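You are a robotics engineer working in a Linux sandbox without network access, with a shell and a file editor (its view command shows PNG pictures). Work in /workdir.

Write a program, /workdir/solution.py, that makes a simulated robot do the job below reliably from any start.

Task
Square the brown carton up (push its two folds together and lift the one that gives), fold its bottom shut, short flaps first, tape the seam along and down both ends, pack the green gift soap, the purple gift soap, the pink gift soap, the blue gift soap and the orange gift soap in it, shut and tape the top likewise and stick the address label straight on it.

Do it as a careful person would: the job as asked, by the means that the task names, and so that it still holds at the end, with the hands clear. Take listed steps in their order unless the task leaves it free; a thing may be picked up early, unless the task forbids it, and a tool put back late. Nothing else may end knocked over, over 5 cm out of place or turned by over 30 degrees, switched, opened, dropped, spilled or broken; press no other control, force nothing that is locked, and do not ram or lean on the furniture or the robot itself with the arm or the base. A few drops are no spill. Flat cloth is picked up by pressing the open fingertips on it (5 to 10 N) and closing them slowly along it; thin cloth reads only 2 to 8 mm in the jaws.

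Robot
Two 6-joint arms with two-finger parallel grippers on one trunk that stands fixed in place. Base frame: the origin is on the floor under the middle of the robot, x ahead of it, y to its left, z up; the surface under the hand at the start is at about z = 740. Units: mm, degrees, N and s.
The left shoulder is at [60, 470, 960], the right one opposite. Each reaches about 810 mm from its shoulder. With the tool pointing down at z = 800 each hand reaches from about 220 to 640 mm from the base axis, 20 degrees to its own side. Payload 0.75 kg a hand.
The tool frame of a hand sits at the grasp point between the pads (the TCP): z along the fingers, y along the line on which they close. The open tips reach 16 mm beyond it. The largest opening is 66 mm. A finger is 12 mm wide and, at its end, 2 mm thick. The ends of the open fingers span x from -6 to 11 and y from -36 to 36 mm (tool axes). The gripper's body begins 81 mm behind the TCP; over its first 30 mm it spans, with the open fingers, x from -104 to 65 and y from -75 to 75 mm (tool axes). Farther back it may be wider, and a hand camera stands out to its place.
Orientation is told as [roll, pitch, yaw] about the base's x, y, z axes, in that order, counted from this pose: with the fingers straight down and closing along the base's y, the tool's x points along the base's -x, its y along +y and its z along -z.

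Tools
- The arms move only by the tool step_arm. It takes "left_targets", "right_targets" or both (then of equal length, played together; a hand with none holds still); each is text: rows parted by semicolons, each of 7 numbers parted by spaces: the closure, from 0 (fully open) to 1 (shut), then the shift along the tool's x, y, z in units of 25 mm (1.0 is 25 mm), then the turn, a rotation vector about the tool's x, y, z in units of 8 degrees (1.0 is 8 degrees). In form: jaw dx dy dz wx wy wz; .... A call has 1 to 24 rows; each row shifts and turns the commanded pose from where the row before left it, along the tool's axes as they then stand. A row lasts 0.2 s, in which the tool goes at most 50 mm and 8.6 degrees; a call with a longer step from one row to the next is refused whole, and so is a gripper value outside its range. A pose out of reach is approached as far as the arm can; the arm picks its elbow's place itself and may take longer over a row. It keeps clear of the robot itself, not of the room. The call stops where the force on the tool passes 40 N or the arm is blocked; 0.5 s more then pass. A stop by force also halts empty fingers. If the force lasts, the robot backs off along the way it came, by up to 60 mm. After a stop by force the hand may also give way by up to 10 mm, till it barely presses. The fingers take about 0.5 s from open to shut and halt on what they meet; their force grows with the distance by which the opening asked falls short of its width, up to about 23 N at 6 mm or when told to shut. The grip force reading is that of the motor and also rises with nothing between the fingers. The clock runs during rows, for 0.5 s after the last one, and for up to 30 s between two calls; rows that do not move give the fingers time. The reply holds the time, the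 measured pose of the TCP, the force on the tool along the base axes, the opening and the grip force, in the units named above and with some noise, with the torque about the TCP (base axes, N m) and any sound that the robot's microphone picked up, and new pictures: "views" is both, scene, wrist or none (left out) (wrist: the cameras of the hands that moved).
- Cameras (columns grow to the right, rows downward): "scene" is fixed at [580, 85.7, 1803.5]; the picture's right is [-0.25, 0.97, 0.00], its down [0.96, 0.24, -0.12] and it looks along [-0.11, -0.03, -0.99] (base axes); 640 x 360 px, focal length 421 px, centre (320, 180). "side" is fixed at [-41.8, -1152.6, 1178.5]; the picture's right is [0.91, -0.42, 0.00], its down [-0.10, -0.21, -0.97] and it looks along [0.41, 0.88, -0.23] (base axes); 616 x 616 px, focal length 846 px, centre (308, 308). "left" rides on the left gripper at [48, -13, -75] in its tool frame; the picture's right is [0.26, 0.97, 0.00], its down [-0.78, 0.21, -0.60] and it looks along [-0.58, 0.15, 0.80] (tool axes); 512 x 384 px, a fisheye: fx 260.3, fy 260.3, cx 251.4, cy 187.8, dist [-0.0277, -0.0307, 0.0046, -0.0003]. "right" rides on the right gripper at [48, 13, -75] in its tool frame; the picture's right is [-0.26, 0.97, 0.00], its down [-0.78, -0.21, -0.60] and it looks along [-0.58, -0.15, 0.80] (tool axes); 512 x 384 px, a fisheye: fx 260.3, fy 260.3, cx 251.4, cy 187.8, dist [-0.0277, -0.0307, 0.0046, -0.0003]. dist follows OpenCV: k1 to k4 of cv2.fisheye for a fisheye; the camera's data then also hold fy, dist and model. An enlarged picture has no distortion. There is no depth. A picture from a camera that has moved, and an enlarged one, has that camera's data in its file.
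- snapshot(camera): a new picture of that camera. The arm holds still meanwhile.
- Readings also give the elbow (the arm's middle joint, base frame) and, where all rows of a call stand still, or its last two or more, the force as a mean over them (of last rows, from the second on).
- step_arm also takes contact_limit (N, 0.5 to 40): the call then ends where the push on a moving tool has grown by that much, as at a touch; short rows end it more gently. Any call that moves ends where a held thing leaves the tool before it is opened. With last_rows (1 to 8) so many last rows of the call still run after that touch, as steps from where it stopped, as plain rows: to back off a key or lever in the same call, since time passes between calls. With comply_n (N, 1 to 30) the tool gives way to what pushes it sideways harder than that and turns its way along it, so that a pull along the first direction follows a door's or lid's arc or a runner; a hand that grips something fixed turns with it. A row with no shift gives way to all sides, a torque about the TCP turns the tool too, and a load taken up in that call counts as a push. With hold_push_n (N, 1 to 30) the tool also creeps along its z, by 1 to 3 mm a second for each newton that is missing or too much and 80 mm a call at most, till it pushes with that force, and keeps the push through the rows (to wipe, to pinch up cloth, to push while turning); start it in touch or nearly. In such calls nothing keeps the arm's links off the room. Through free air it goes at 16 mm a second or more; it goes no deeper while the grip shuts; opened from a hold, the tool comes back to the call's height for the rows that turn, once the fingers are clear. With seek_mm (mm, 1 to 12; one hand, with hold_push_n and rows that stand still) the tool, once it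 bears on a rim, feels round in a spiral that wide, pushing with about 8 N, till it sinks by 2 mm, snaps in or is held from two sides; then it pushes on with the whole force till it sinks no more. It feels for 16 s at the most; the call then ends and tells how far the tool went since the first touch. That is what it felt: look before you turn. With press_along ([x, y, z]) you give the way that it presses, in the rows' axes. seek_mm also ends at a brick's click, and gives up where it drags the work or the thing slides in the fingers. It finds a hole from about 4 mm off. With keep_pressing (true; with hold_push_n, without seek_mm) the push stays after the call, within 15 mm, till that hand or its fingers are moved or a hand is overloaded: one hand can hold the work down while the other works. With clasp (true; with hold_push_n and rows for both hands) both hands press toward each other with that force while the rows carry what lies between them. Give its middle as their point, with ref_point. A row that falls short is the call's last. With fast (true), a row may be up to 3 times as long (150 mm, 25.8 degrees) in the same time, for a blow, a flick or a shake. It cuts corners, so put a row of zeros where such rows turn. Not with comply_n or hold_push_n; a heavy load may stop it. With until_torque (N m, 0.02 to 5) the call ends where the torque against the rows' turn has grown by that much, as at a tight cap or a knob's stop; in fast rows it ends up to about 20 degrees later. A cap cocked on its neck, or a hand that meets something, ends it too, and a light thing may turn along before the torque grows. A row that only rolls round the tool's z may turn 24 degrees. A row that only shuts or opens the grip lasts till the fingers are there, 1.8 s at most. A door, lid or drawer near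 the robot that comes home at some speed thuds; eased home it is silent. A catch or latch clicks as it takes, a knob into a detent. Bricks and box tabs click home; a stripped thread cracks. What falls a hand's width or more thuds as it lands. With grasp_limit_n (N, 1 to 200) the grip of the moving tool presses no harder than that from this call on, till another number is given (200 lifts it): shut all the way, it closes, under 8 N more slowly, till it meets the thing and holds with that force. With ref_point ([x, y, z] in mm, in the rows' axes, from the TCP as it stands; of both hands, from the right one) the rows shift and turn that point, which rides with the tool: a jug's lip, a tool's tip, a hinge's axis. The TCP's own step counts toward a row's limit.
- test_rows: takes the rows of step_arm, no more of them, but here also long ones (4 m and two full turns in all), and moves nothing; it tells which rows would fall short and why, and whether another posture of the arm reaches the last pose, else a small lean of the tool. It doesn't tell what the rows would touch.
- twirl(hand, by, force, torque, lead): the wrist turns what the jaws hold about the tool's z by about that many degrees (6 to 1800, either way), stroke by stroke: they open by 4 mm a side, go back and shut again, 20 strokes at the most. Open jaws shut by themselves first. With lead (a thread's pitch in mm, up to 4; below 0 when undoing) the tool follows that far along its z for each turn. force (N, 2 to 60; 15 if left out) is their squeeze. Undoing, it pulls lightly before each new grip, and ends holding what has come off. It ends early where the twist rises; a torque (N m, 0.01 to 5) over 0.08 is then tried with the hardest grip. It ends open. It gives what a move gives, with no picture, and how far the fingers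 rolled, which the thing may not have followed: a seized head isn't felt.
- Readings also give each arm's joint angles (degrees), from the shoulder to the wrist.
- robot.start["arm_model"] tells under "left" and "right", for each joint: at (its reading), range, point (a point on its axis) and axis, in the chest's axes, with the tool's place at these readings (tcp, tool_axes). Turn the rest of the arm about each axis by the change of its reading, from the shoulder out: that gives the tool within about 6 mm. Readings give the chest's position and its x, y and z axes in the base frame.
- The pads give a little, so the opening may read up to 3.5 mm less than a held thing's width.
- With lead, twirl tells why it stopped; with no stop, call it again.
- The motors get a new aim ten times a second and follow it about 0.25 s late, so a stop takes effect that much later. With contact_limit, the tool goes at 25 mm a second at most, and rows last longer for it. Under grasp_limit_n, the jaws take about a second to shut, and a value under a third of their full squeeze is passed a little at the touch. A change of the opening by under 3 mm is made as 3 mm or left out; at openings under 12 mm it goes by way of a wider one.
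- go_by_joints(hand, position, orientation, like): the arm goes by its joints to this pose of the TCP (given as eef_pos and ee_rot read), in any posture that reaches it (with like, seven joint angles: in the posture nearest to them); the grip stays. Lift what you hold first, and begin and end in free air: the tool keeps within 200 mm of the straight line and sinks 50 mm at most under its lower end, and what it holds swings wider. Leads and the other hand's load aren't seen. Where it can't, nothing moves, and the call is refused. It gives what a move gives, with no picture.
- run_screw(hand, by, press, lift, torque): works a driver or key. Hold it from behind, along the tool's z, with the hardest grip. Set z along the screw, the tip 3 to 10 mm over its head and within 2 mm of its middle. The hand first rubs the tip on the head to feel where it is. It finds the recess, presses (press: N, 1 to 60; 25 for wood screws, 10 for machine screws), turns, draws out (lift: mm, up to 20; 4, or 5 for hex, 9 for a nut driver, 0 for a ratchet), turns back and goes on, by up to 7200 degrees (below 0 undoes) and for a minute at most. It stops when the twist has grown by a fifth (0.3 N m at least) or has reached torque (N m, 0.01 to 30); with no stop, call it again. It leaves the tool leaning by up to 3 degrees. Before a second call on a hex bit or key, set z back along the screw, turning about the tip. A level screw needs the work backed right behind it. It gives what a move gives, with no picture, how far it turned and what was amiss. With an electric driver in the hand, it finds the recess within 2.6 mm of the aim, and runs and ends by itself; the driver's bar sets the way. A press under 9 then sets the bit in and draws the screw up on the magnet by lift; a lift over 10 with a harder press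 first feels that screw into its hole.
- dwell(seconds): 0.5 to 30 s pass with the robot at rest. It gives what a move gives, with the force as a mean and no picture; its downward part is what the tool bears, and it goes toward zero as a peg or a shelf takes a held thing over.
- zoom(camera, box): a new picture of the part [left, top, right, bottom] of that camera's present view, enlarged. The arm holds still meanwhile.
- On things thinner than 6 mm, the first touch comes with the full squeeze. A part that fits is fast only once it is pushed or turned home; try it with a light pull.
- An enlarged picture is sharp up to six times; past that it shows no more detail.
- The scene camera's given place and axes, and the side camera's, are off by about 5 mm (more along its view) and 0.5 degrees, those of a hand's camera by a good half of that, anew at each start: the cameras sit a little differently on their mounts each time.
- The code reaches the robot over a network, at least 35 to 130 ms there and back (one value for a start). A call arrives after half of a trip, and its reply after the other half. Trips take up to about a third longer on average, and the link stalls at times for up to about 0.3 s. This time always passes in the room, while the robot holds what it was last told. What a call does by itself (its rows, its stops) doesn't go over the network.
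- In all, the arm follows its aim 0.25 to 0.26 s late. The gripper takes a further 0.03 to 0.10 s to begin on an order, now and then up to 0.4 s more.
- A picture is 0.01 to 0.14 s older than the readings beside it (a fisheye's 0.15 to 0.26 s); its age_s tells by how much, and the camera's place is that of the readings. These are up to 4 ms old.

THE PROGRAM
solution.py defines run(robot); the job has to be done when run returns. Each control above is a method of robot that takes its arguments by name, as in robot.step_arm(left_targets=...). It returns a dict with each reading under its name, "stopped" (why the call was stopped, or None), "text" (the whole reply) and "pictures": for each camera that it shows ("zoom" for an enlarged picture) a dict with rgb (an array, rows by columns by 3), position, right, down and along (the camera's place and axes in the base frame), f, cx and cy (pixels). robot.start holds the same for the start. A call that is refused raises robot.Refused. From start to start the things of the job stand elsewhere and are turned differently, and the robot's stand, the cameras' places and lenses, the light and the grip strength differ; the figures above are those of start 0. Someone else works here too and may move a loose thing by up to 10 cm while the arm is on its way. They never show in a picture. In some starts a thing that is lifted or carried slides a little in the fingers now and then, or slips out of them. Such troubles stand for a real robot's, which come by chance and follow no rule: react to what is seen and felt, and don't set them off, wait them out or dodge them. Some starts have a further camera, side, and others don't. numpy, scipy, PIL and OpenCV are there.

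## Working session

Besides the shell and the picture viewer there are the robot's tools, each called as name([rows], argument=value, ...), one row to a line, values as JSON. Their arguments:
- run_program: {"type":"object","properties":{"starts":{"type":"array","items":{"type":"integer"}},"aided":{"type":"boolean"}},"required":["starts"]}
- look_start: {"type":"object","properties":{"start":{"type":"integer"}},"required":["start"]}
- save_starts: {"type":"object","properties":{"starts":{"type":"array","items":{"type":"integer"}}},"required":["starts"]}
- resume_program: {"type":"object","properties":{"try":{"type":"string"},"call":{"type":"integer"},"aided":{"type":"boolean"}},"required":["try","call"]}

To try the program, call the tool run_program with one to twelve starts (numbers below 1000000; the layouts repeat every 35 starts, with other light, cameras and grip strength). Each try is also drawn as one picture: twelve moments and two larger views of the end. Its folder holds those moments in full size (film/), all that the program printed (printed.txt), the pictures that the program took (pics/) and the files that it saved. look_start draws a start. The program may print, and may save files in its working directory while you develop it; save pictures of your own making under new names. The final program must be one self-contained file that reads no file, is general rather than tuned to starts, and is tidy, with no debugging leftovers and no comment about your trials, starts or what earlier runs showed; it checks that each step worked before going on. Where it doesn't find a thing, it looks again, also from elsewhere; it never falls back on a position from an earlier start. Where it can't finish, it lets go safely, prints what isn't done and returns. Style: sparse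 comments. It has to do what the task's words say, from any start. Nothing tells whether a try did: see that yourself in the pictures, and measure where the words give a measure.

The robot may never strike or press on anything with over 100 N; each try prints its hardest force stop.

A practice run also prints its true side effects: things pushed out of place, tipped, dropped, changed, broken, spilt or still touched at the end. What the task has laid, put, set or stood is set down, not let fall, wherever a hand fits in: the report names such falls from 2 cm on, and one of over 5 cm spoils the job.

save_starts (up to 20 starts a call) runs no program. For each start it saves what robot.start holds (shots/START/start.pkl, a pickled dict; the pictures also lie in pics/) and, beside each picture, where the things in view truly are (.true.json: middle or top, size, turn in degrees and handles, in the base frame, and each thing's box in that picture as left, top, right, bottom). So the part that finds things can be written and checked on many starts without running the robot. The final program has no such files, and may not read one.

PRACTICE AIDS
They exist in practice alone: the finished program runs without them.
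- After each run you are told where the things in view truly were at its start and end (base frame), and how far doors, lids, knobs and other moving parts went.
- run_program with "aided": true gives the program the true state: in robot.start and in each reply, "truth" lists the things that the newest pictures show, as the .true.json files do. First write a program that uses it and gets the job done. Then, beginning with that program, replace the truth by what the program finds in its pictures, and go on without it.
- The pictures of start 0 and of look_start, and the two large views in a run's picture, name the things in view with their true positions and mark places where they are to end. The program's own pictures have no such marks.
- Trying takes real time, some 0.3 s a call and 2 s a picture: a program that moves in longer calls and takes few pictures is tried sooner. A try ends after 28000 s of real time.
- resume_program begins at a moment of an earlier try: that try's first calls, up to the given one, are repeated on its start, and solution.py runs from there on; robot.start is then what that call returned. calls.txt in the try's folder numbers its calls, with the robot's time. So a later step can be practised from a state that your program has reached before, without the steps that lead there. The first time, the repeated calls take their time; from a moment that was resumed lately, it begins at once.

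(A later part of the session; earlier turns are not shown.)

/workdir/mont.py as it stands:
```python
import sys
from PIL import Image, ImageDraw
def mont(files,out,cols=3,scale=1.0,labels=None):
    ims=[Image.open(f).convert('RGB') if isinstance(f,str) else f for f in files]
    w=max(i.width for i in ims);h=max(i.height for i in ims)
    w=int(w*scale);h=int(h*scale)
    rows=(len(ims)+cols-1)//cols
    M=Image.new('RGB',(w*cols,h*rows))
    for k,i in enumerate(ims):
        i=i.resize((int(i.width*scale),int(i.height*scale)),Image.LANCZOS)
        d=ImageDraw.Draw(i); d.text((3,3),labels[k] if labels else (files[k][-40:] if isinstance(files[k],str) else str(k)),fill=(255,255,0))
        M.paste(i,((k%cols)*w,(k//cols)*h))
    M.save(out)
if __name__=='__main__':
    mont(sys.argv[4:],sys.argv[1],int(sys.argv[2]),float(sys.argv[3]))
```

View /workdir/v/a.png

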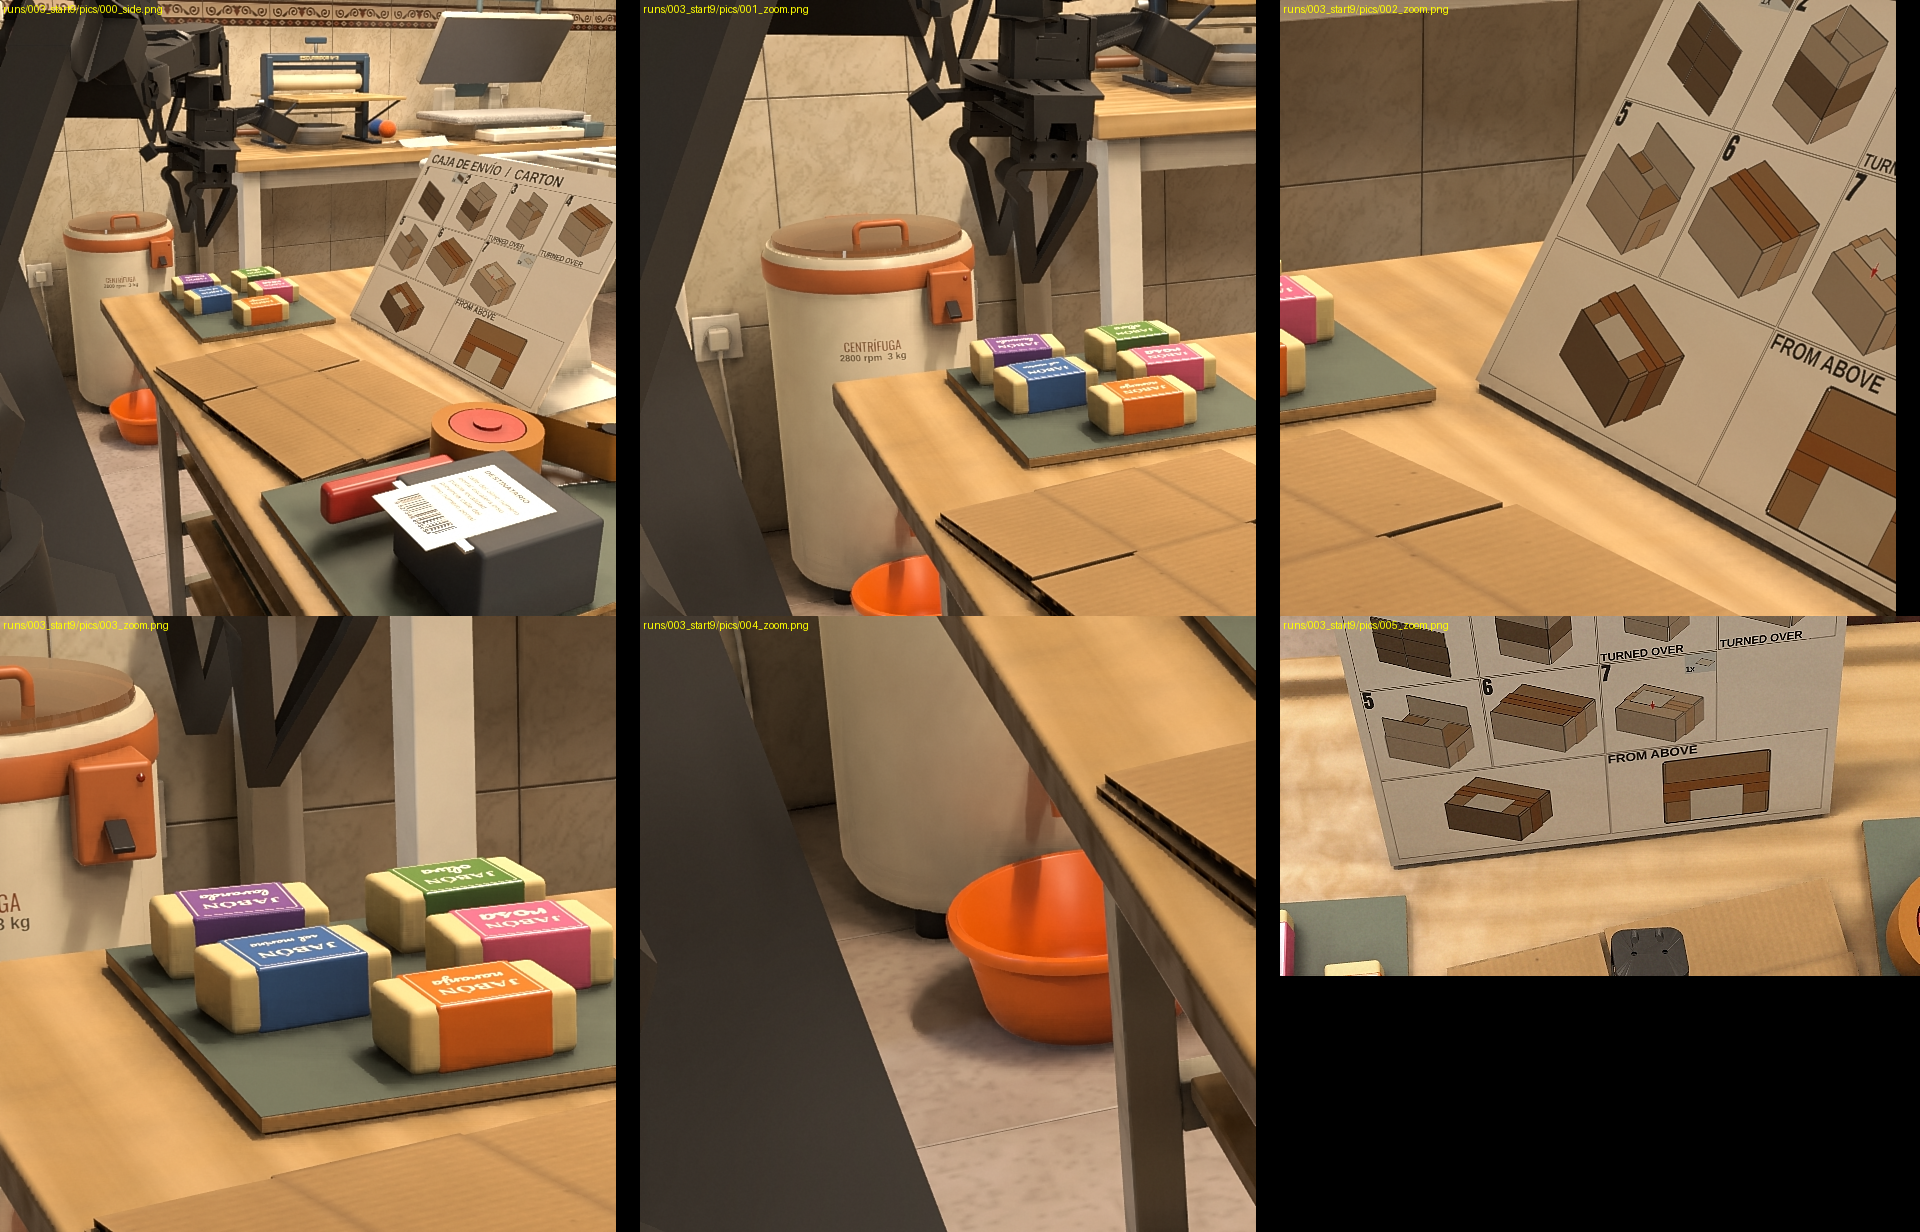

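View /workdir/runs/003_start9/film.png

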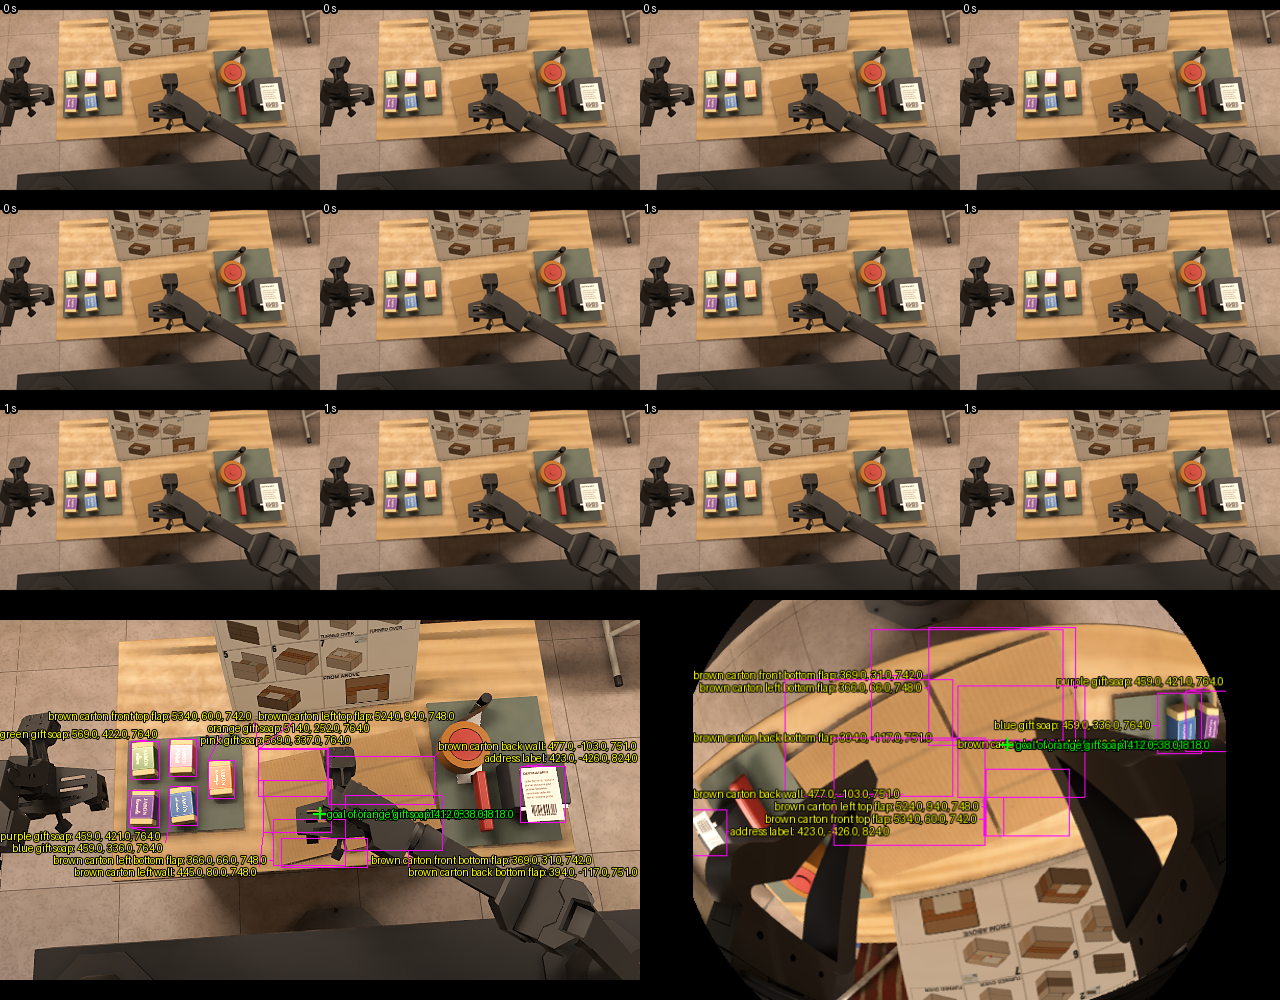

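```bash
cd /workdir; cat > solution.py <<'E'
import numpy as np
def proj(p,X):
    d=np.array(X)-p['position']; z=d@p['along']
    return np.array([p['cx']+p['f']*(d@p['right'])/z,p['cy']+p['f']*(d@p['down'])/z]),z
def zoom(robot,cam,X,size):
    p=robot.start['pictures'][cam]; H,W=p['rgb'].shape[:2]
    c,z=proj(p,X); h=size*p['f']/z/2; w=h*W/H
    box=[int(max(0,c[0]-w)),int(max(0,c[1]-h)),int(min(W,c[0]+w)),int(min(H,c[1]+h))]
    try: robot.zoom(camera=cam,box=box)
    except Exception as e: print(e)
def run(robot):
    T={t['name']:t for t in robot.start['truth']}
    L=np.array(T['address label']['centre'])
    zoom(robot,'side',L+[200,125,-45],200)
    zoom(robot,'side',L+[50,125,-45],200)
    zoom(robot,'side',L+[0,0,-25],200)
    zoom(robot,'scene',L+[180,125,-45],170)
    zoom(robot,'scene',L+[50,125,-45],200)
    zoom(robot,'scene',L+[10,0,0],170)
    zoom(robot,'side',L+[340,450,100],450)
    zoom(robot,'scene',L+[340,400,100],300)
    zoom(robot,'side',np.array(robot.start['left_eef_pos'])+[0,0,70],260)
    zoom(robot,'side',np.array(robot.start['right_eef_pos'])+[0,0,70],260)
E
```

```text
(no output)
```

run_program(starts=[0,5], aided=true)

```text
start 0: the program ran to its end; ended at 1 s after 10 calls; force stops 0; side effects: none; picture: runs/004_start0/film.png
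truly, at the start (base frame, mm): green gift soap middle [445.0, 365.0, 764.0], turned -87.0 degrees; brown carton inside top [455.0, 65.0, 818.0], turned -90.0 degrees; purple gift soap middle [445.0, 255.0, 764.0], turned -94.0 degrees; pink gift soap middle [530.0, 365.0, 764.0], turned -92.0 degrees; blue gift soap middle [530.0, 255.0, 764.0], turned -85.0 degrees; orange gift soap middle [615.0, 310.0, 764.0], turned -88.0 degrees; address label middle [435.0, -421.0, 824.0], turned -90.0 degrees; brown carton back bottom flap middle [411.0, -85.0, 751.0], turned to 0.0 degrees (shut 90.0, open 0.0); brown carton front bottom flap middle [411.0, 65.0, 742.0], turned to 0.0 degrees (shut 90.0, open 0.0); brown carton right bottom flap middle [415.0, -120.0, 744.0], turned to -0.0 degrees (shut 90.0, open 0.0); brown carton left bottom flap middle [415.0, 100.0, 748.0], turned to 0.0 degrees (shut 90.0, open 0.0); brown carton back wall middle [495.0, -85.0, 751.0], turned to 178.0 degrees (shut 90.0, open 0.0); brown carton right wall middle [495.0, -120.0, 744.0], turned to 2.0 degrees (shut 90.0, open 0.0); brown carton left wall middle [495.0, 100.0, 748.0], turned to 2.0 degrees (shut 90.0, open 0.0); brown carton back top flap middle [579.0, -85.0, 751.0], turned to 0.0 degrees (shut 90.0, open 0.0); brown carton front top flap middle [579.0, 65.0, 742.0], turned to 0.0 degrees (shut 90.0, open 0.0)
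truly, at the end (base frame, mm): green gift soap middle [445.0, 365.0, 764.0], turned -87.0 degrees; brown carton inside top [455.0, 65.0, 818.0], turned -90.0 degrees; purple gift soap middle [445.0, 255.0, 764.0], turned -94.0 degrees; pink gift soap middle [530.0, 365.0, 764.0], turned -92.0 degrees; blue gift soap middle [530.0, 255.0, 764.0], turned -85.0 degrees; orange gift soap middle [615.0, 310.0, 764.0], turned -88.0 degrees; address label middle [435.0, -421.0, 824.0], turned -90.0 degrees; brown carton back bottom flap middle [411.0, -85.0, 751.0], turned to 0.0 degrees (shut 90.0, open 0.0); brown carton front bottom flap middle [411.0, 65.0, 742.0], turned to 0.0 degrees (shut 90.0, open 0.0); brown carton right bottom flap middle [415.0, -120.0, 744.0], turned to -0.0 degrees (shut 90.0, open 0.0); brown carton left bottom flap middle [415.0, 100.0, 748.0], turned to 0.0 degrees (shut 90.0, open 0.0); brown carton back wall middle [495.0, -85.0, 751.0], turned to 178.0 degrees (shut 90.0, open 0.0); brown carton right wall middle [495.0, -120.0, 744.0], turned to 2.0 degrees (shut 90.0, open 0.0); brown carton left wall middle [495.0, 100.0, 748.0], turned to 2.0 degrees (shut 90.0, open 0.0); brown carton back top flap middle [579.0, -85.0, 751.0], turned to 0.0 degrees (shut 90.0, open 0.0); brown carton front top flap middle [579.0, 65.0, 742.0], turned to 0.0 degrees (shut 90.0, open 0.0)
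truly, parts that move: brown carton back bottom flap turns from 90 (shut) to 0 (open) degrees: 0 at the start, 0 to 0 on the way, 0 at the end; brown carton front bottom flap turns from 90 (shut) to 0 (open) degrees: 0 at the start, 0 to 0 on the way, 0 at the end; brown carton right bottom flap turns from 90 (shut) to 0 (open) degrees: -0 at the start, -0 to -0 on the way, -0 at the end; brown carton left bottom flap turns from 90 (shut) to 0 (open) degrees: 0 at the start, 0 to 0 on the way, 0 at the end; brown carton back wall turns from 90 (shut) to 0 (open) degrees: 178 at the start, 178 to 178 on the way, 178 at the end; brown carton right wall turns from 90 (shut) to 0 (open) degrees: 2 at the start, 2 to 2 on the way, 2 at the end; brown carton left wall turns from 90 (shut) to 0 (open) degrees: 2 at the start, 2 to 2 on the way, 2 at the end; brown carton back top flap turns from 90 (shut) to 0 (open) degrees: 0 at the start, 0 to 0 on the way, 0 at the end

start 5: the program ran to its end; ended at 1 s after 10 calls; force stops 0; side effects: none; picture: runs/004_start5/film.png
truly, at the start (base frame, mm): brown carton middle [496.0, 58.0, 742.0], turned -104.0 degrees; green gift soap middle [394.0, 383.0, 764.0], turned -72.0 degrees; brown carton inside top [457.0, 68.0, 818.0], turned -104.0 degrees; purple gift soap middle [423.0, 276.0, 764.0], turned -79.0 degrees; pink gift soap middle [476.0, 405.0, 764.0], turned -77.0 degrees; blue gift soap middle [505.0, 299.0, 764.0], turned -70.0 degrees; orange gift soap middle [572.0, 374.0, 764.0], turned -73.0 degrees; address label middle [421.0, -417.0, 824.0], turned -90.0 degrees; brown carton back bottom flap middle [377.0, -66.0, 751.0], turned to 0.0 degrees (shut 90.0, open 0.0);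 brown carton right bottom flap middle [372.0, -101.0, 744.0], turned to -0.0 degrees (shut 90.0, open 0.0); brown carton back wall middle [459.0, -87.0, 751.0], turned to 178.0 degrees (shut 90.0, open 0.0); brown carton front bottom flap middle [414.0, 79.0, 742.0], turned to 0.0 degrees (shut 90.0, open 0.0); soap board middle [490.0, 352.0, 744.0], turned -75.0 degrees; brown carton left bottom flap middle [427.0, 112.0, 748.0], turned to 0.0 degrees (shut 90.0, open 0.0); brown carton left wall middle [504.0, 92.0, 748.0], turned to 2.0 degrees (shut 90.0, open 0.0); brown carton back top flap middle [540.0, -108.0, 751.0], turned to 0.0 degrees (shut 90.0, open 0.0)
truly, at the end (base frame, mm): brown carton middle [496.0, 58.0, 742.0], turned -104.0 degrees; green gift soap middle [394.0, 383.0, 764.0], turned -72.0 degrees; brown carton inside top [457.0, 68.0, 818.0], turned -104.0 degrees; purple gift soap middle [423.0, 276.0, 764.0], turned -79.0 degrees; pink gift soap middle [476.0, 405.0, 764.0], turned -77.0 degrees; blue gift soap middle [505.0, 299.0, 764.0], turned -70.0 degrees; orange gift soap middle [572.0, 374.0, 764.0], turned -73.0 degrees; address label middle [421.0, -417.0, 824.0], turned -90.0 degrees; brown carton back bottom flap middle [377.0, -66.0, 751.0], turned to 0.0 degrees (shut 90.0, open 0.0); brown carton right bottom flap middle [372.0, -101.0, 744.0], turned to -0.0 degrees (shut 90.0, open 0.0); brown carton back wall middle [459.0, -87.0, 751.0], turned to 178.0 degrees (shut 90.0, open 0.0); brown carton front bottom flap middle [414.0, 79.0, 742.0], turned to 0.0 degrees (shut 90.0, open 0.0); soap board middle [490.0, 352.0, 744.0], turned -75.0 degrees; brown carton left bottom flap middle [427.0, 112.0, 748.0], turned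 to 0.0 degrees (shut 90.0, open 0.0); brown carton left wall middle [504.0, 92.0, 748.0], turned to 2.0 degrees (shut 90.0, open 0.0); brown carton back top flap middle [540.0, -108.0, 751.0], turned to 0.0 degrees (shut 90.0, open 0.0)
truly, parts that move: brown carton back bottom flap turns from 90 (shut) to 0 (open) degrees: 0 at the start, 0 to 0 on the way, 0 at the end; brown carton right bottom flap turns from 90 (shut) to 0 (open) degrees: -0 at the start, -0 to -0 on the way, -0 at the end; brown carton back wall turns from 90 (shut) to 0 (open) degrees: 178 at the start, 178 to 178 on the way, 178 at the end; brown carton front bottom flap turns from 90 (shut) to 0 (open) degrees: 0 at the start, 0 to 0 on the way, 0 at the end; brown carton left bottom flap turns from 90 (shut) to 0 (open) degrees: 0 at the start, 0 to 0 on the way, 0 at the end; brown carton left wall turns from 90 (shut) to 0 (open) degrees: 2 at the start, 2 to 2 on the way, 2 at the end; brown carton back top flap turns from 90 (shut) to 0 (open) degrees: 0 at the start, 0 to 0 on the way, 0 at the end
```

```bash
cd /workdir; python3 mont.py v/a.png 3 1 runs/004_start0/pics/00{1,2,3}_zoom.png runs/004_start5/pics/00{1,2,3}_zoom.png; python3 mont.py v/b.png 3 1 runs/004_start0/pics/00{4,5,6}_zoom.png runs/004_start5/pics/00{4,5,6}_zoom.png;  python3 mont.py v/c.png 3 1 runs/004_start5/pics/0{07,09,10}_zoom.png runs/004_start0/pics/0{07,08,10}_zoom.png
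```

```text
(no output)
```

View /workdir/v/a.png

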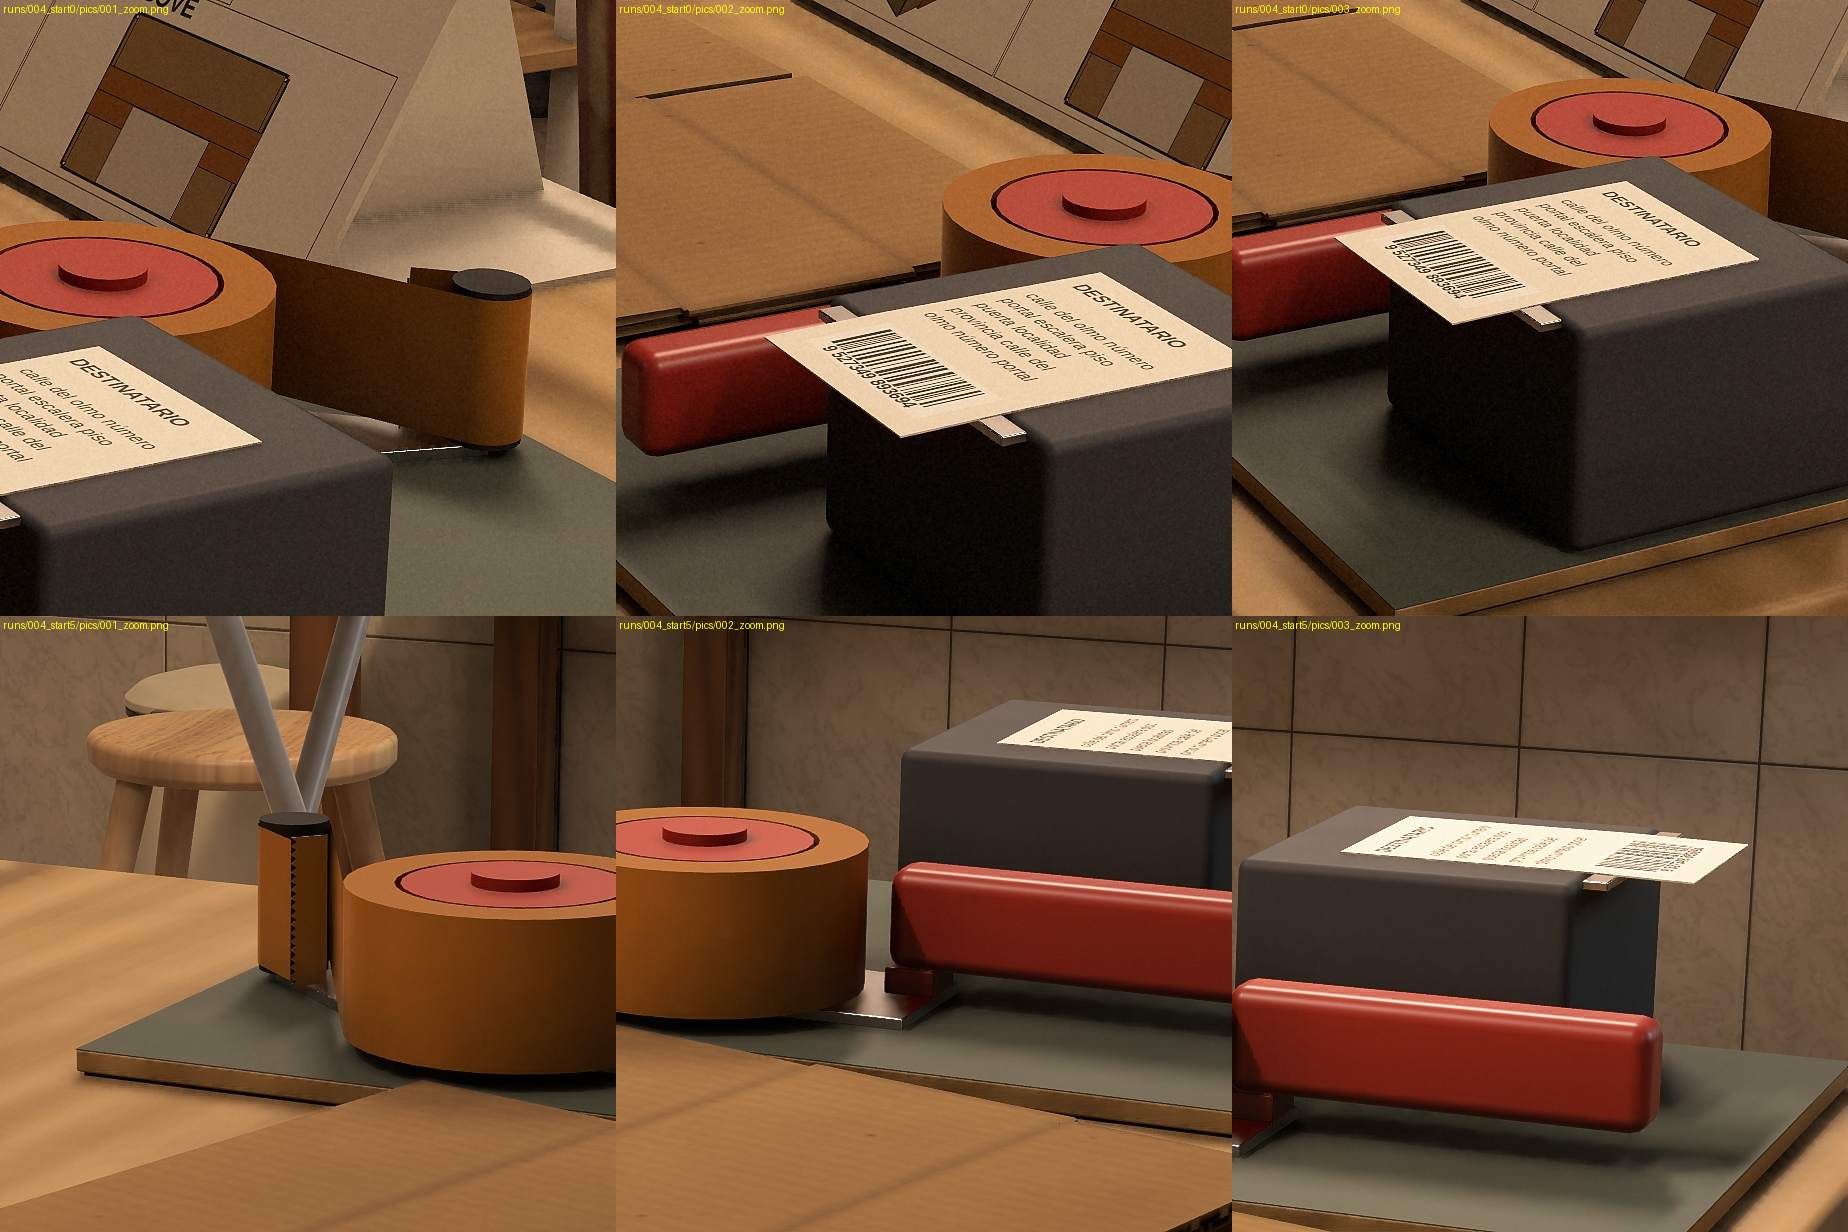

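View /workdir/v/b.png

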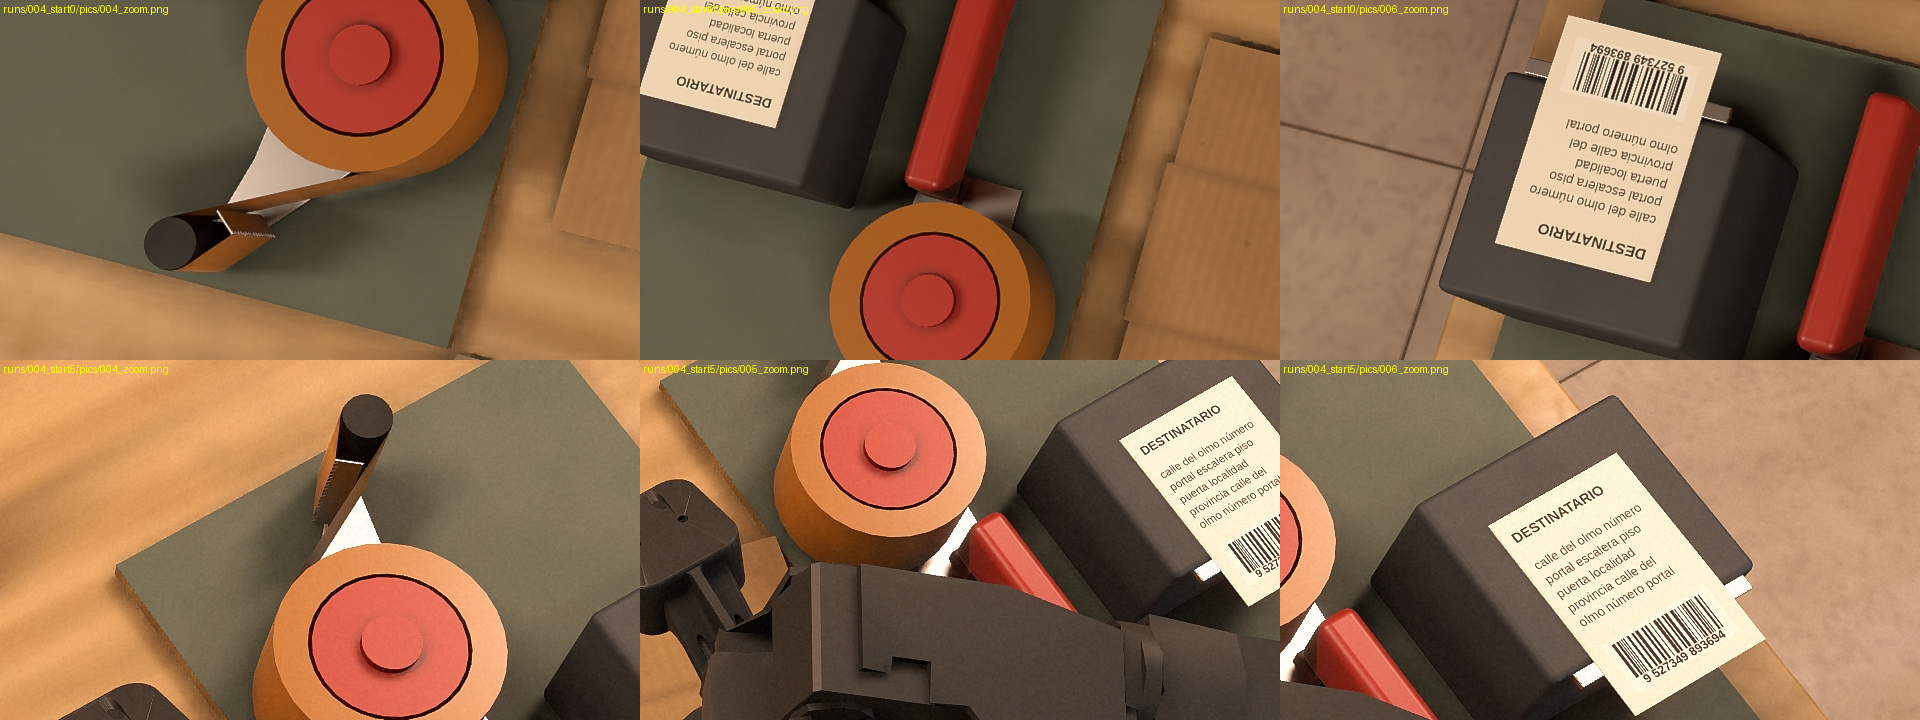

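View /workdir/v/c.png

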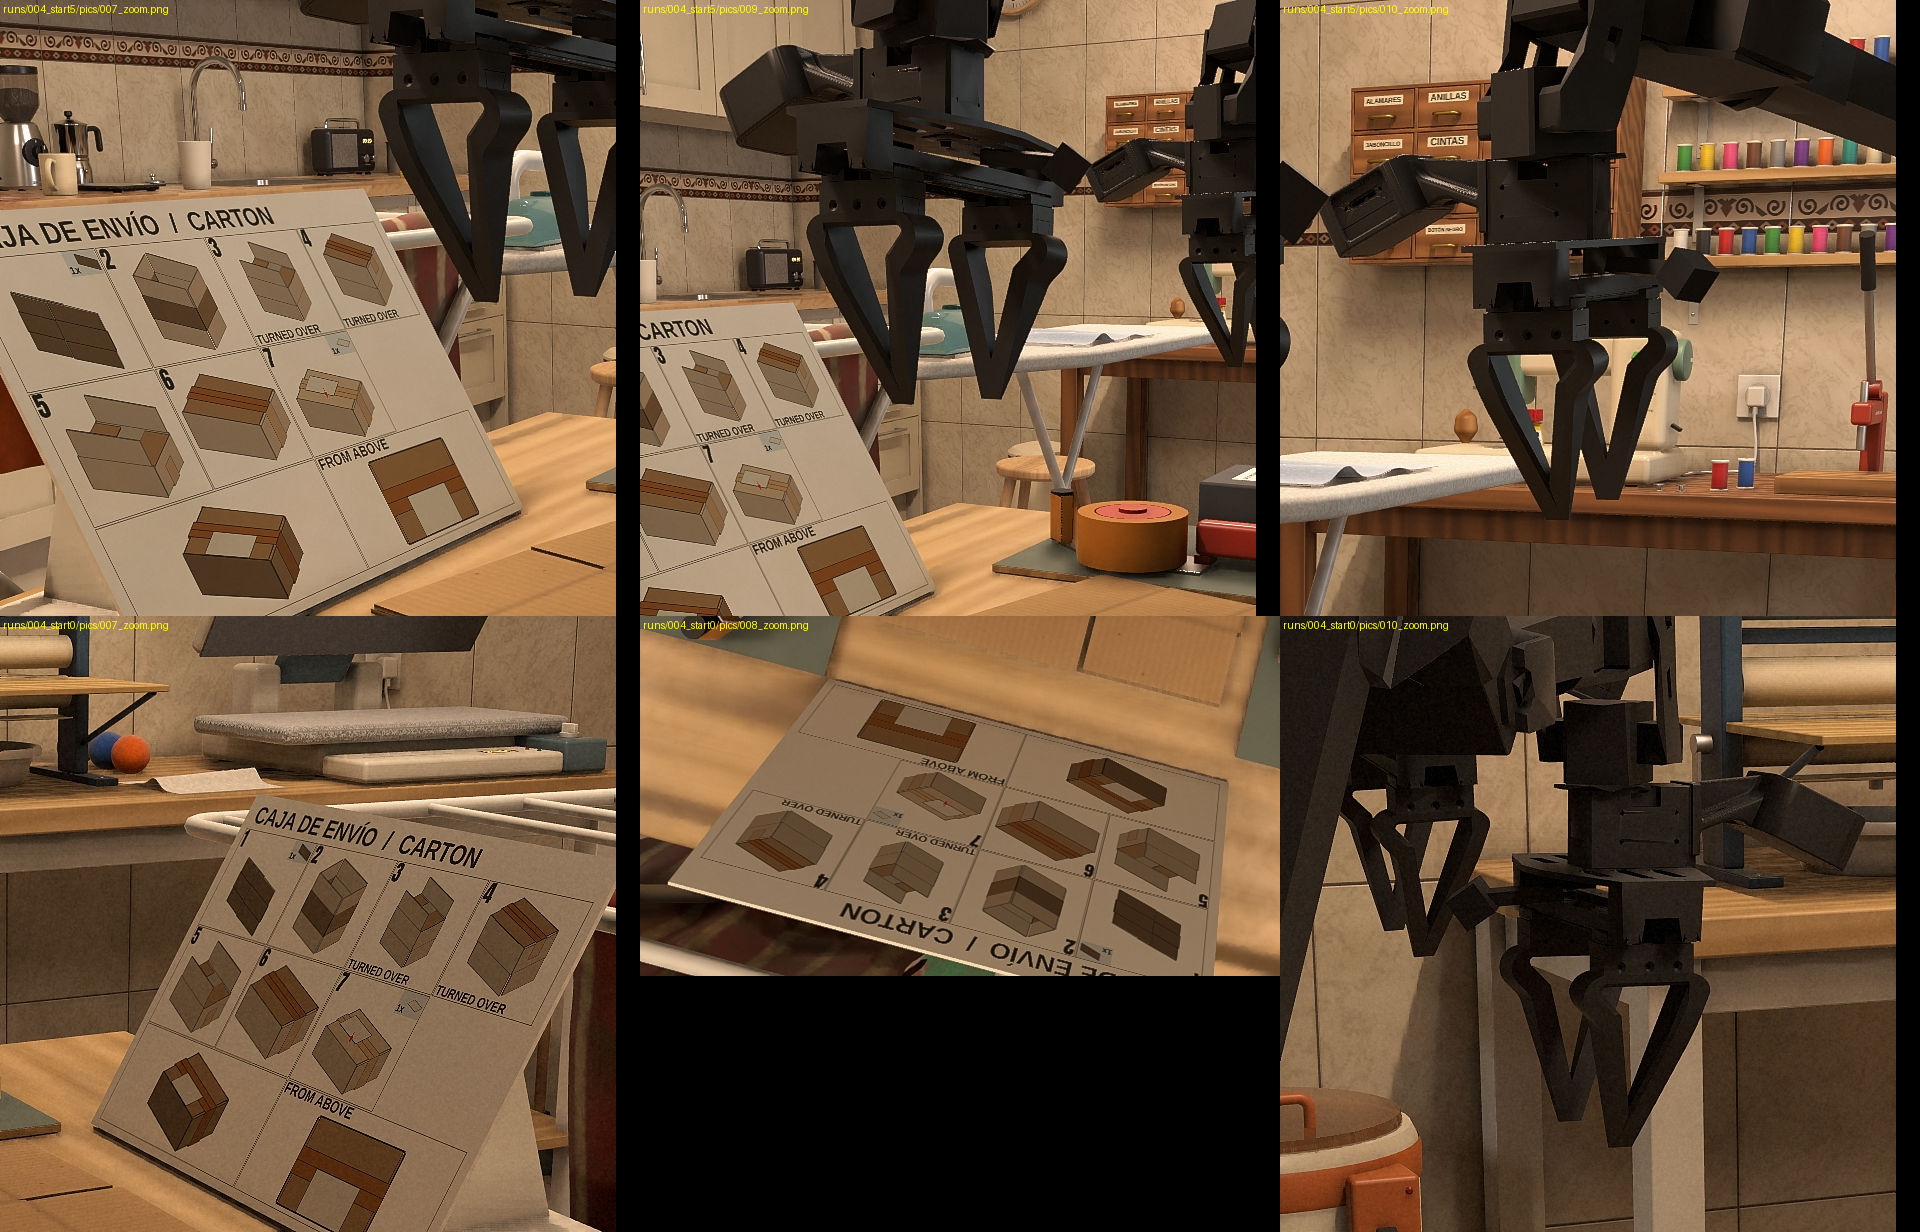

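```bash
cd /workdir; mkdir -p src; cat > src/base0.py <<'E'
import time
import numpy as np
from scipy.spatial.transform import Rotation as Rot
np.set_printoptions(precision=1, suppress=True, linewidth=170)
R0=np.diag([-1.,1,-1])
def A(*a): return np.array(a,float)
def unit(v): v=np.asarray(v,float); return v/np.linalg.norm(v)
def rv(axis,deg): return Rot.from_rotvec(unit(axis)*np.radians(deg)).as_matrix()
def Rz(d): return rv([0,0,1],d)
def from_rpy(r): return Rot.from_euler('xyz',r,degrees=True).as_matrix()@R0
def to_rpy(R): return Rot.from_matrix(R@R0).as_euler('xyz',degrees=True)
def rotvec(R): return np.degrees(Rot.from_matrix(R).as_rotvec())
def frame(z,y):
    z=unit(z); y=np.asarray(y,float); y=unit(y-z*(y@z)); return np.column_stack([np.cross(y,z),y,z])
E
cat > src/e1.py <<'E'
def rd(r,h): return np.array(r[h+'_eef_pos']),from_rpy(r[h+'_ee_rot'])
def show(tag,r,h): print(tag,r['time_s'],np.array(r[h+'_eef_pos']),np.array(r[h+'_ee_rot']),'F',np.array(r[h+'_force']),r[h+'_finger_gap'],r['stopped'])
def run(robot):
    r=robot.start; show('start',r,'right')
    t0=time.time()
    for k in range(3):
        r=robot.step_arm(right_targets='0 0 0 0 0 0 0',views='none'); show('zero',r,'right')
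    print(r['text']); print([k for k in r]); print(time.time()-t0)
    for row in ['0 0 0 -2 0 0 0','0 0 0 2 0 0 0','0 0 0 2 0 0 0','0 0 -2 0 0 0 0','0 0 -2 0 0 0 0','0 2 0 0 0 0 0','0 -2 0 0 0 0 0','0 0 0 0 0 0 0','0 -0.1 0 0 0 0 0','0 -0.1 0 0 0 0 0','0 -0.1 0 0 0 0 0','0 0.1 0 0 0 0 0','0 0.1 0 0 0 0 0','0 0.1 0 0 0 0 0','0 0 0 0.1 0 0 0','0 0 0 0.1 0 0 0','0 0 0 -0.1 0 0 0','0 0 0 -0.1 0 0 0','0 0 0 -0.1 0 0 0','0 0 0 -0.1 0 0 0']:
        r=robot.step_arm(right_targets=row,views='none'); show(row,r,'right')
    t0=time.time()
    r=robot.dwell(seconds=10); show('dwell',r,'right'); print(time.time()-t0)
    t0=time.time()
    r=robot.step_arm(right_targets=';'.join(['0 0 0 0.4 0 0 0']*20),views='none',contact_limit=5); show('touch',r,'right'); print(r['text']);print(time.time()-t0)
    for k in range(2):
        r=robot.step_arm(right_targets='0 0 0 0 0 0 0',views='none'); show('zero',r,'right')
    r=robot.step_arm(right_targets='0 0 0 -2 0 0 0',views='none'); show('up',r,'right')
    print(robot.test_rows(right_targets='0 -12 0 0 0 0 0'))
    r=robot.go_by_joints(hand='right',position=[400,-200,950],orientation=[0,0,30]); show('gbj',r,'right'); print(r['text'][:200])
    r=robot.step_arm(right_targets='0 0 0 0 0 0 0',views='none'); show('zero',r,'right')
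    t0=time.time();r=robot.snapshot(camera='scene'); print(time.time()-t0, list(r), r['text'])
    t0=time.time();r=robot.snapshot(camera='right'); print(time.time()-t0)
    t0=time.time();r=robot.zoom(camera='right',box=[100,50,400,275]); print(time.time()-t0,{k:v for k,v in r['pictures']['zoom'].items() if k!='rgb'})
    import os; print(os.getcwd(), os.listdir('.'))
E
cat src/base0.py src/e1.py > solution.py
```

```text
(no output)
```

run_program(starts=[3])

```text
start 3: the program ran to its end; ended at 37 s after 34 calls; force stops 0; side effects: none; picture: runs/005_start3/film.png
truly, at the start (base frame, mm): brown carton middle [445.0, 65.0, 742.0], turned -90.0 degrees; green gift soap middle [340.0, 258.0, 764.0], turned -5.0 degrees; brown carton inside top [405.0, 65.0, 818.0], turned -90.0 degrees; purple gift soap middle [449.0, 242.0, 764.0], turned -13.0 degrees; pink gift soap middle [353.0, 342.0, 764.0], turned -11.0 degrees; blue gift soap middle [461.0, 326.0, 764.0], turned -3.0 degrees; orange gift soap middle [420.0, 418.0, 764.0], turned -6.0 degrees; address label middle [362.0, -396.0, 824.0], turned -90.0 degrees; brown carton back bottom flap middle [361.0, -85.0, 751.0], turned to 0.0 degrees (shut 90.0, open 0.0); brown carton front bottom flap middle [361.0, 65.0, 742.0], turned to 0.0 degrees (shut 90.0, open 0.0); brown carton back wall middle [445.0, -85.0, 751.0], turned to 178.0 degrees (shut 90.0, open 0.0); brown carton right bottom flap middle [365.0, -120.0, 744.0], turned to -0.0 degrees (shut 90.0, open 0.0); brown carton left bottom flap middle [365.0, 100.0, 748.0], turned to 0.0 degrees (shut 90.0, open 0.0); brown carton left wall middle [445.0, 100.0, 748.0], turned to 2.0 degrees (shut 90.0, open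 0.0); soap board middle [407.0, 334.0, 744.0], turned -9.0 degrees; brown carton back top flap middle [529.0, -85.0, 751.0], turned to 0.0 degrees (shut 90.0, open 0.0)
truly, at the end (base frame, mm): brown carton middle [445.0, 65.0, 742.0], turned -90.0 degrees; green gift soap middle [340.0, 258.0, 764.0], turned -5.0 degrees; brown carton inside top [405.0, 65.0, 818.0], turned -90.0 degrees; purple gift soap middle [449.0, 242.0, 764.0], turned -13.0 degrees; pink gift soap middle [353.0, 342.0, 764.0], turned -11.0 degrees; blue gift soap middle [461.0, 326.0, 764.0], turned -3.0 degrees; orange gift soap middle [420.0, 418.0, 764.0], turned -6.0 degrees; address label middle [362.0, -396.0, 824.0], turned -90.0 degrees; red tape gun middle [451.0, -270.0, 778.0], turned 0.0 degrees; brown carton right bottom flap middle [365.0, -120.0, 744.0], turned to -0.0 degrees (shut 90.0, open 0.0); brown carton right wall middle [445.0, -120.0, 744.0], turned to 2.0 degrees (shut 90.0, open 0.0); brown carton back bottom flap middle [361.0, -85.0, 751.0], turned to 0.0 degrees (shut 90.0, open 0.0); brown carton back wall middle [445.0, -85.0, 751.0], turned to 178.0 degrees (shut 90.0, open 0.0); tape board middle [443.0, -330.0, 744.0], turned -90.0 degrees; brown carton right top flap middle [525.0, -120.0, 744.0], turned to -0.0 degrees (shut 90.0, open 0.0); label feeder middle [388.0, -396.0, 786.0], turned -90.0 degrees
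truly, parts that move: brown carton back bottom flap turns from 90 (shut) to 0 (open) degrees: 0 at the start, 0 to 0 on the way, 0 at the end; brown carton front bottom flap turns from 90 (shut) to 0 (open) degrees: 0 at the start, 0 to 0 on the way, 0 at the end; brown carton back wall turns from 90 (shut) to 0 (open) degrees: 178 at the start, 178 to 178 on the way, 178 at the end; brown carton right bottom flap turns from 90 (shut) to 0 (open) degrees: -0 at the start, -0 to -0 on the way, -0 at the end; brown carton left bottom flap turns from 90 (shut) to 0 (open) degrees: 0 at the start, 0 to 0 on the way, 0 at the end; brown carton left wall turns from 90 (shut) to 0 (open) degrees: 2 at the start, 2 to 2 on the way, 2 at the end; brown carton back top flap turns from 90 (shut) to 0 (open) degrees: 0 at the start, 0 to 0 on the way, 0 at the end; brown carton front top flap turns from 90 (shut) to 0 (open) degrees: 0 at the start, 0 to 0 on the way, 0 at the end

7.049407005310059
touch 31.4 [ 351.6 -122.1  903.7] [-0.5  0.9  0.2] F [ 3.4  2.9 -2.1] 66.0 stopped in row 2 (right hand): the force on the tool changed by as much as was asked; the commanded pose now lies on the row's line, as far along as the tool got
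time_s: 31.4
left_eef_pos: [397.1, 354.0, 1000.2]
left_ee_rot: [0.3, 0.8, -0.1]
left_force: [-1.1, 0.7, -0.3]
left_wrist_torque: [-0.12, -0.04, 0.0]
left_finger_gap: 66.0
left_finger_force: 0.0
left_joint angles: [19.0, 1.1, 0.0, 100.2, -0.1, 79.6, 18.9]
left_elbow: [122.1, 448.8, 1259.0]
right_eef_pos: [351.6, -122.1, 903.7]
right_ee_rot: [-0.5, 0.9, 0.2]
right_force: [3.4, 2.9, -2.1]
right_wrist_torque: [0.27, -0.19, 0.03]
right_finger_gap: 66.0
right_finger_force: 0.0
right_joint angles: [49.9, 24.1, 0.0, 86.6, 0.4, 70.3, 49.5]
right_elbow: [174.0, -335.1, 1210.1]
right joints allow a turn about the tool's z of: [120.0, -220.0]
chest position: [-0.1, -0.1, 959.9]
chest axes: [[1.0, 0.0, 0.0], [0.0, 1.0, 0.0], [0.0, 0.0, 1.0]]
stopped in row 2 (right hand): the force on the tool changed by as much as was asked; the commanded pose now lies on the row's line, as far along as the tool got
1.1544702053070068
zero 32.2 [ 351.6 -122.1  903.7] [-0.6  0.9  0.2] F [ 0.1 -1.  -2.2] 66.0 None
zero 33.1 [ 351.6 -122.1  903.7] [-0.6  0.9  0.2] F [ 0.3  0.1 -2.4] 66.0 None
up 33.9 [ 350.9 -123.5  943.4] [-1.3  1.5  0.2] F [ 2.2  1.8 -5.7] 66.0 None
{'stopped': None, 'text': 'right hand would fall short: row 1 (row 1: the arm is stretched; short by 141.0 mm and 0.0 degrees; no clear posture reaches the last pose from here)', 'right hand would fall short': 'row 1 (row 1: the arm is stretched; short by 141.0 mm and 0.0 degrees; no clear posture reaches the last pose from here)', 'pictures': {}}
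gbj 35.4 [ 398.3 -200.9  936.4] [-0.3  2.  29.8] F [11.8  8.6 -1.2] 66.0 None
time_s: 35.4
left_eef_pos: [397.1, 354.0, 1000.2]
left_ee_rot: [0.3, 0.8, -0.1]
left_force: [-2.2, 0.4, -1.3]
left_wrist_torque: [-0.12, -0.04, 0.02]
left_finger_gap: 66.0
left_finger_force: 0.0
left_
zero 36.2 [ 398.2 -200.9  936.4] [-0.3  2.  29.8] F [11.1 10.5 -1.6] 66.0 None
0.4809138774871826 ['stopped', 'text', 'taken', 'pictures'] taken
0.9372713565826416
0.5658156871795654 {'position': array([ 352.4, -213.6, 1012.4]), 'right': array([-0.3,  1. , -0. ]), 'down': array([0.8, 0.2, 0.6]), 'along': array([ 0.6,  0.1, -0.8]), 'f': 333.2, 'cx': 259.2, 'cy': 306.1, 'age_s': 0.199}
/workdir/runs/005_start3 ['.link', 'solution.py', 'printed.txt', 'pics']
```

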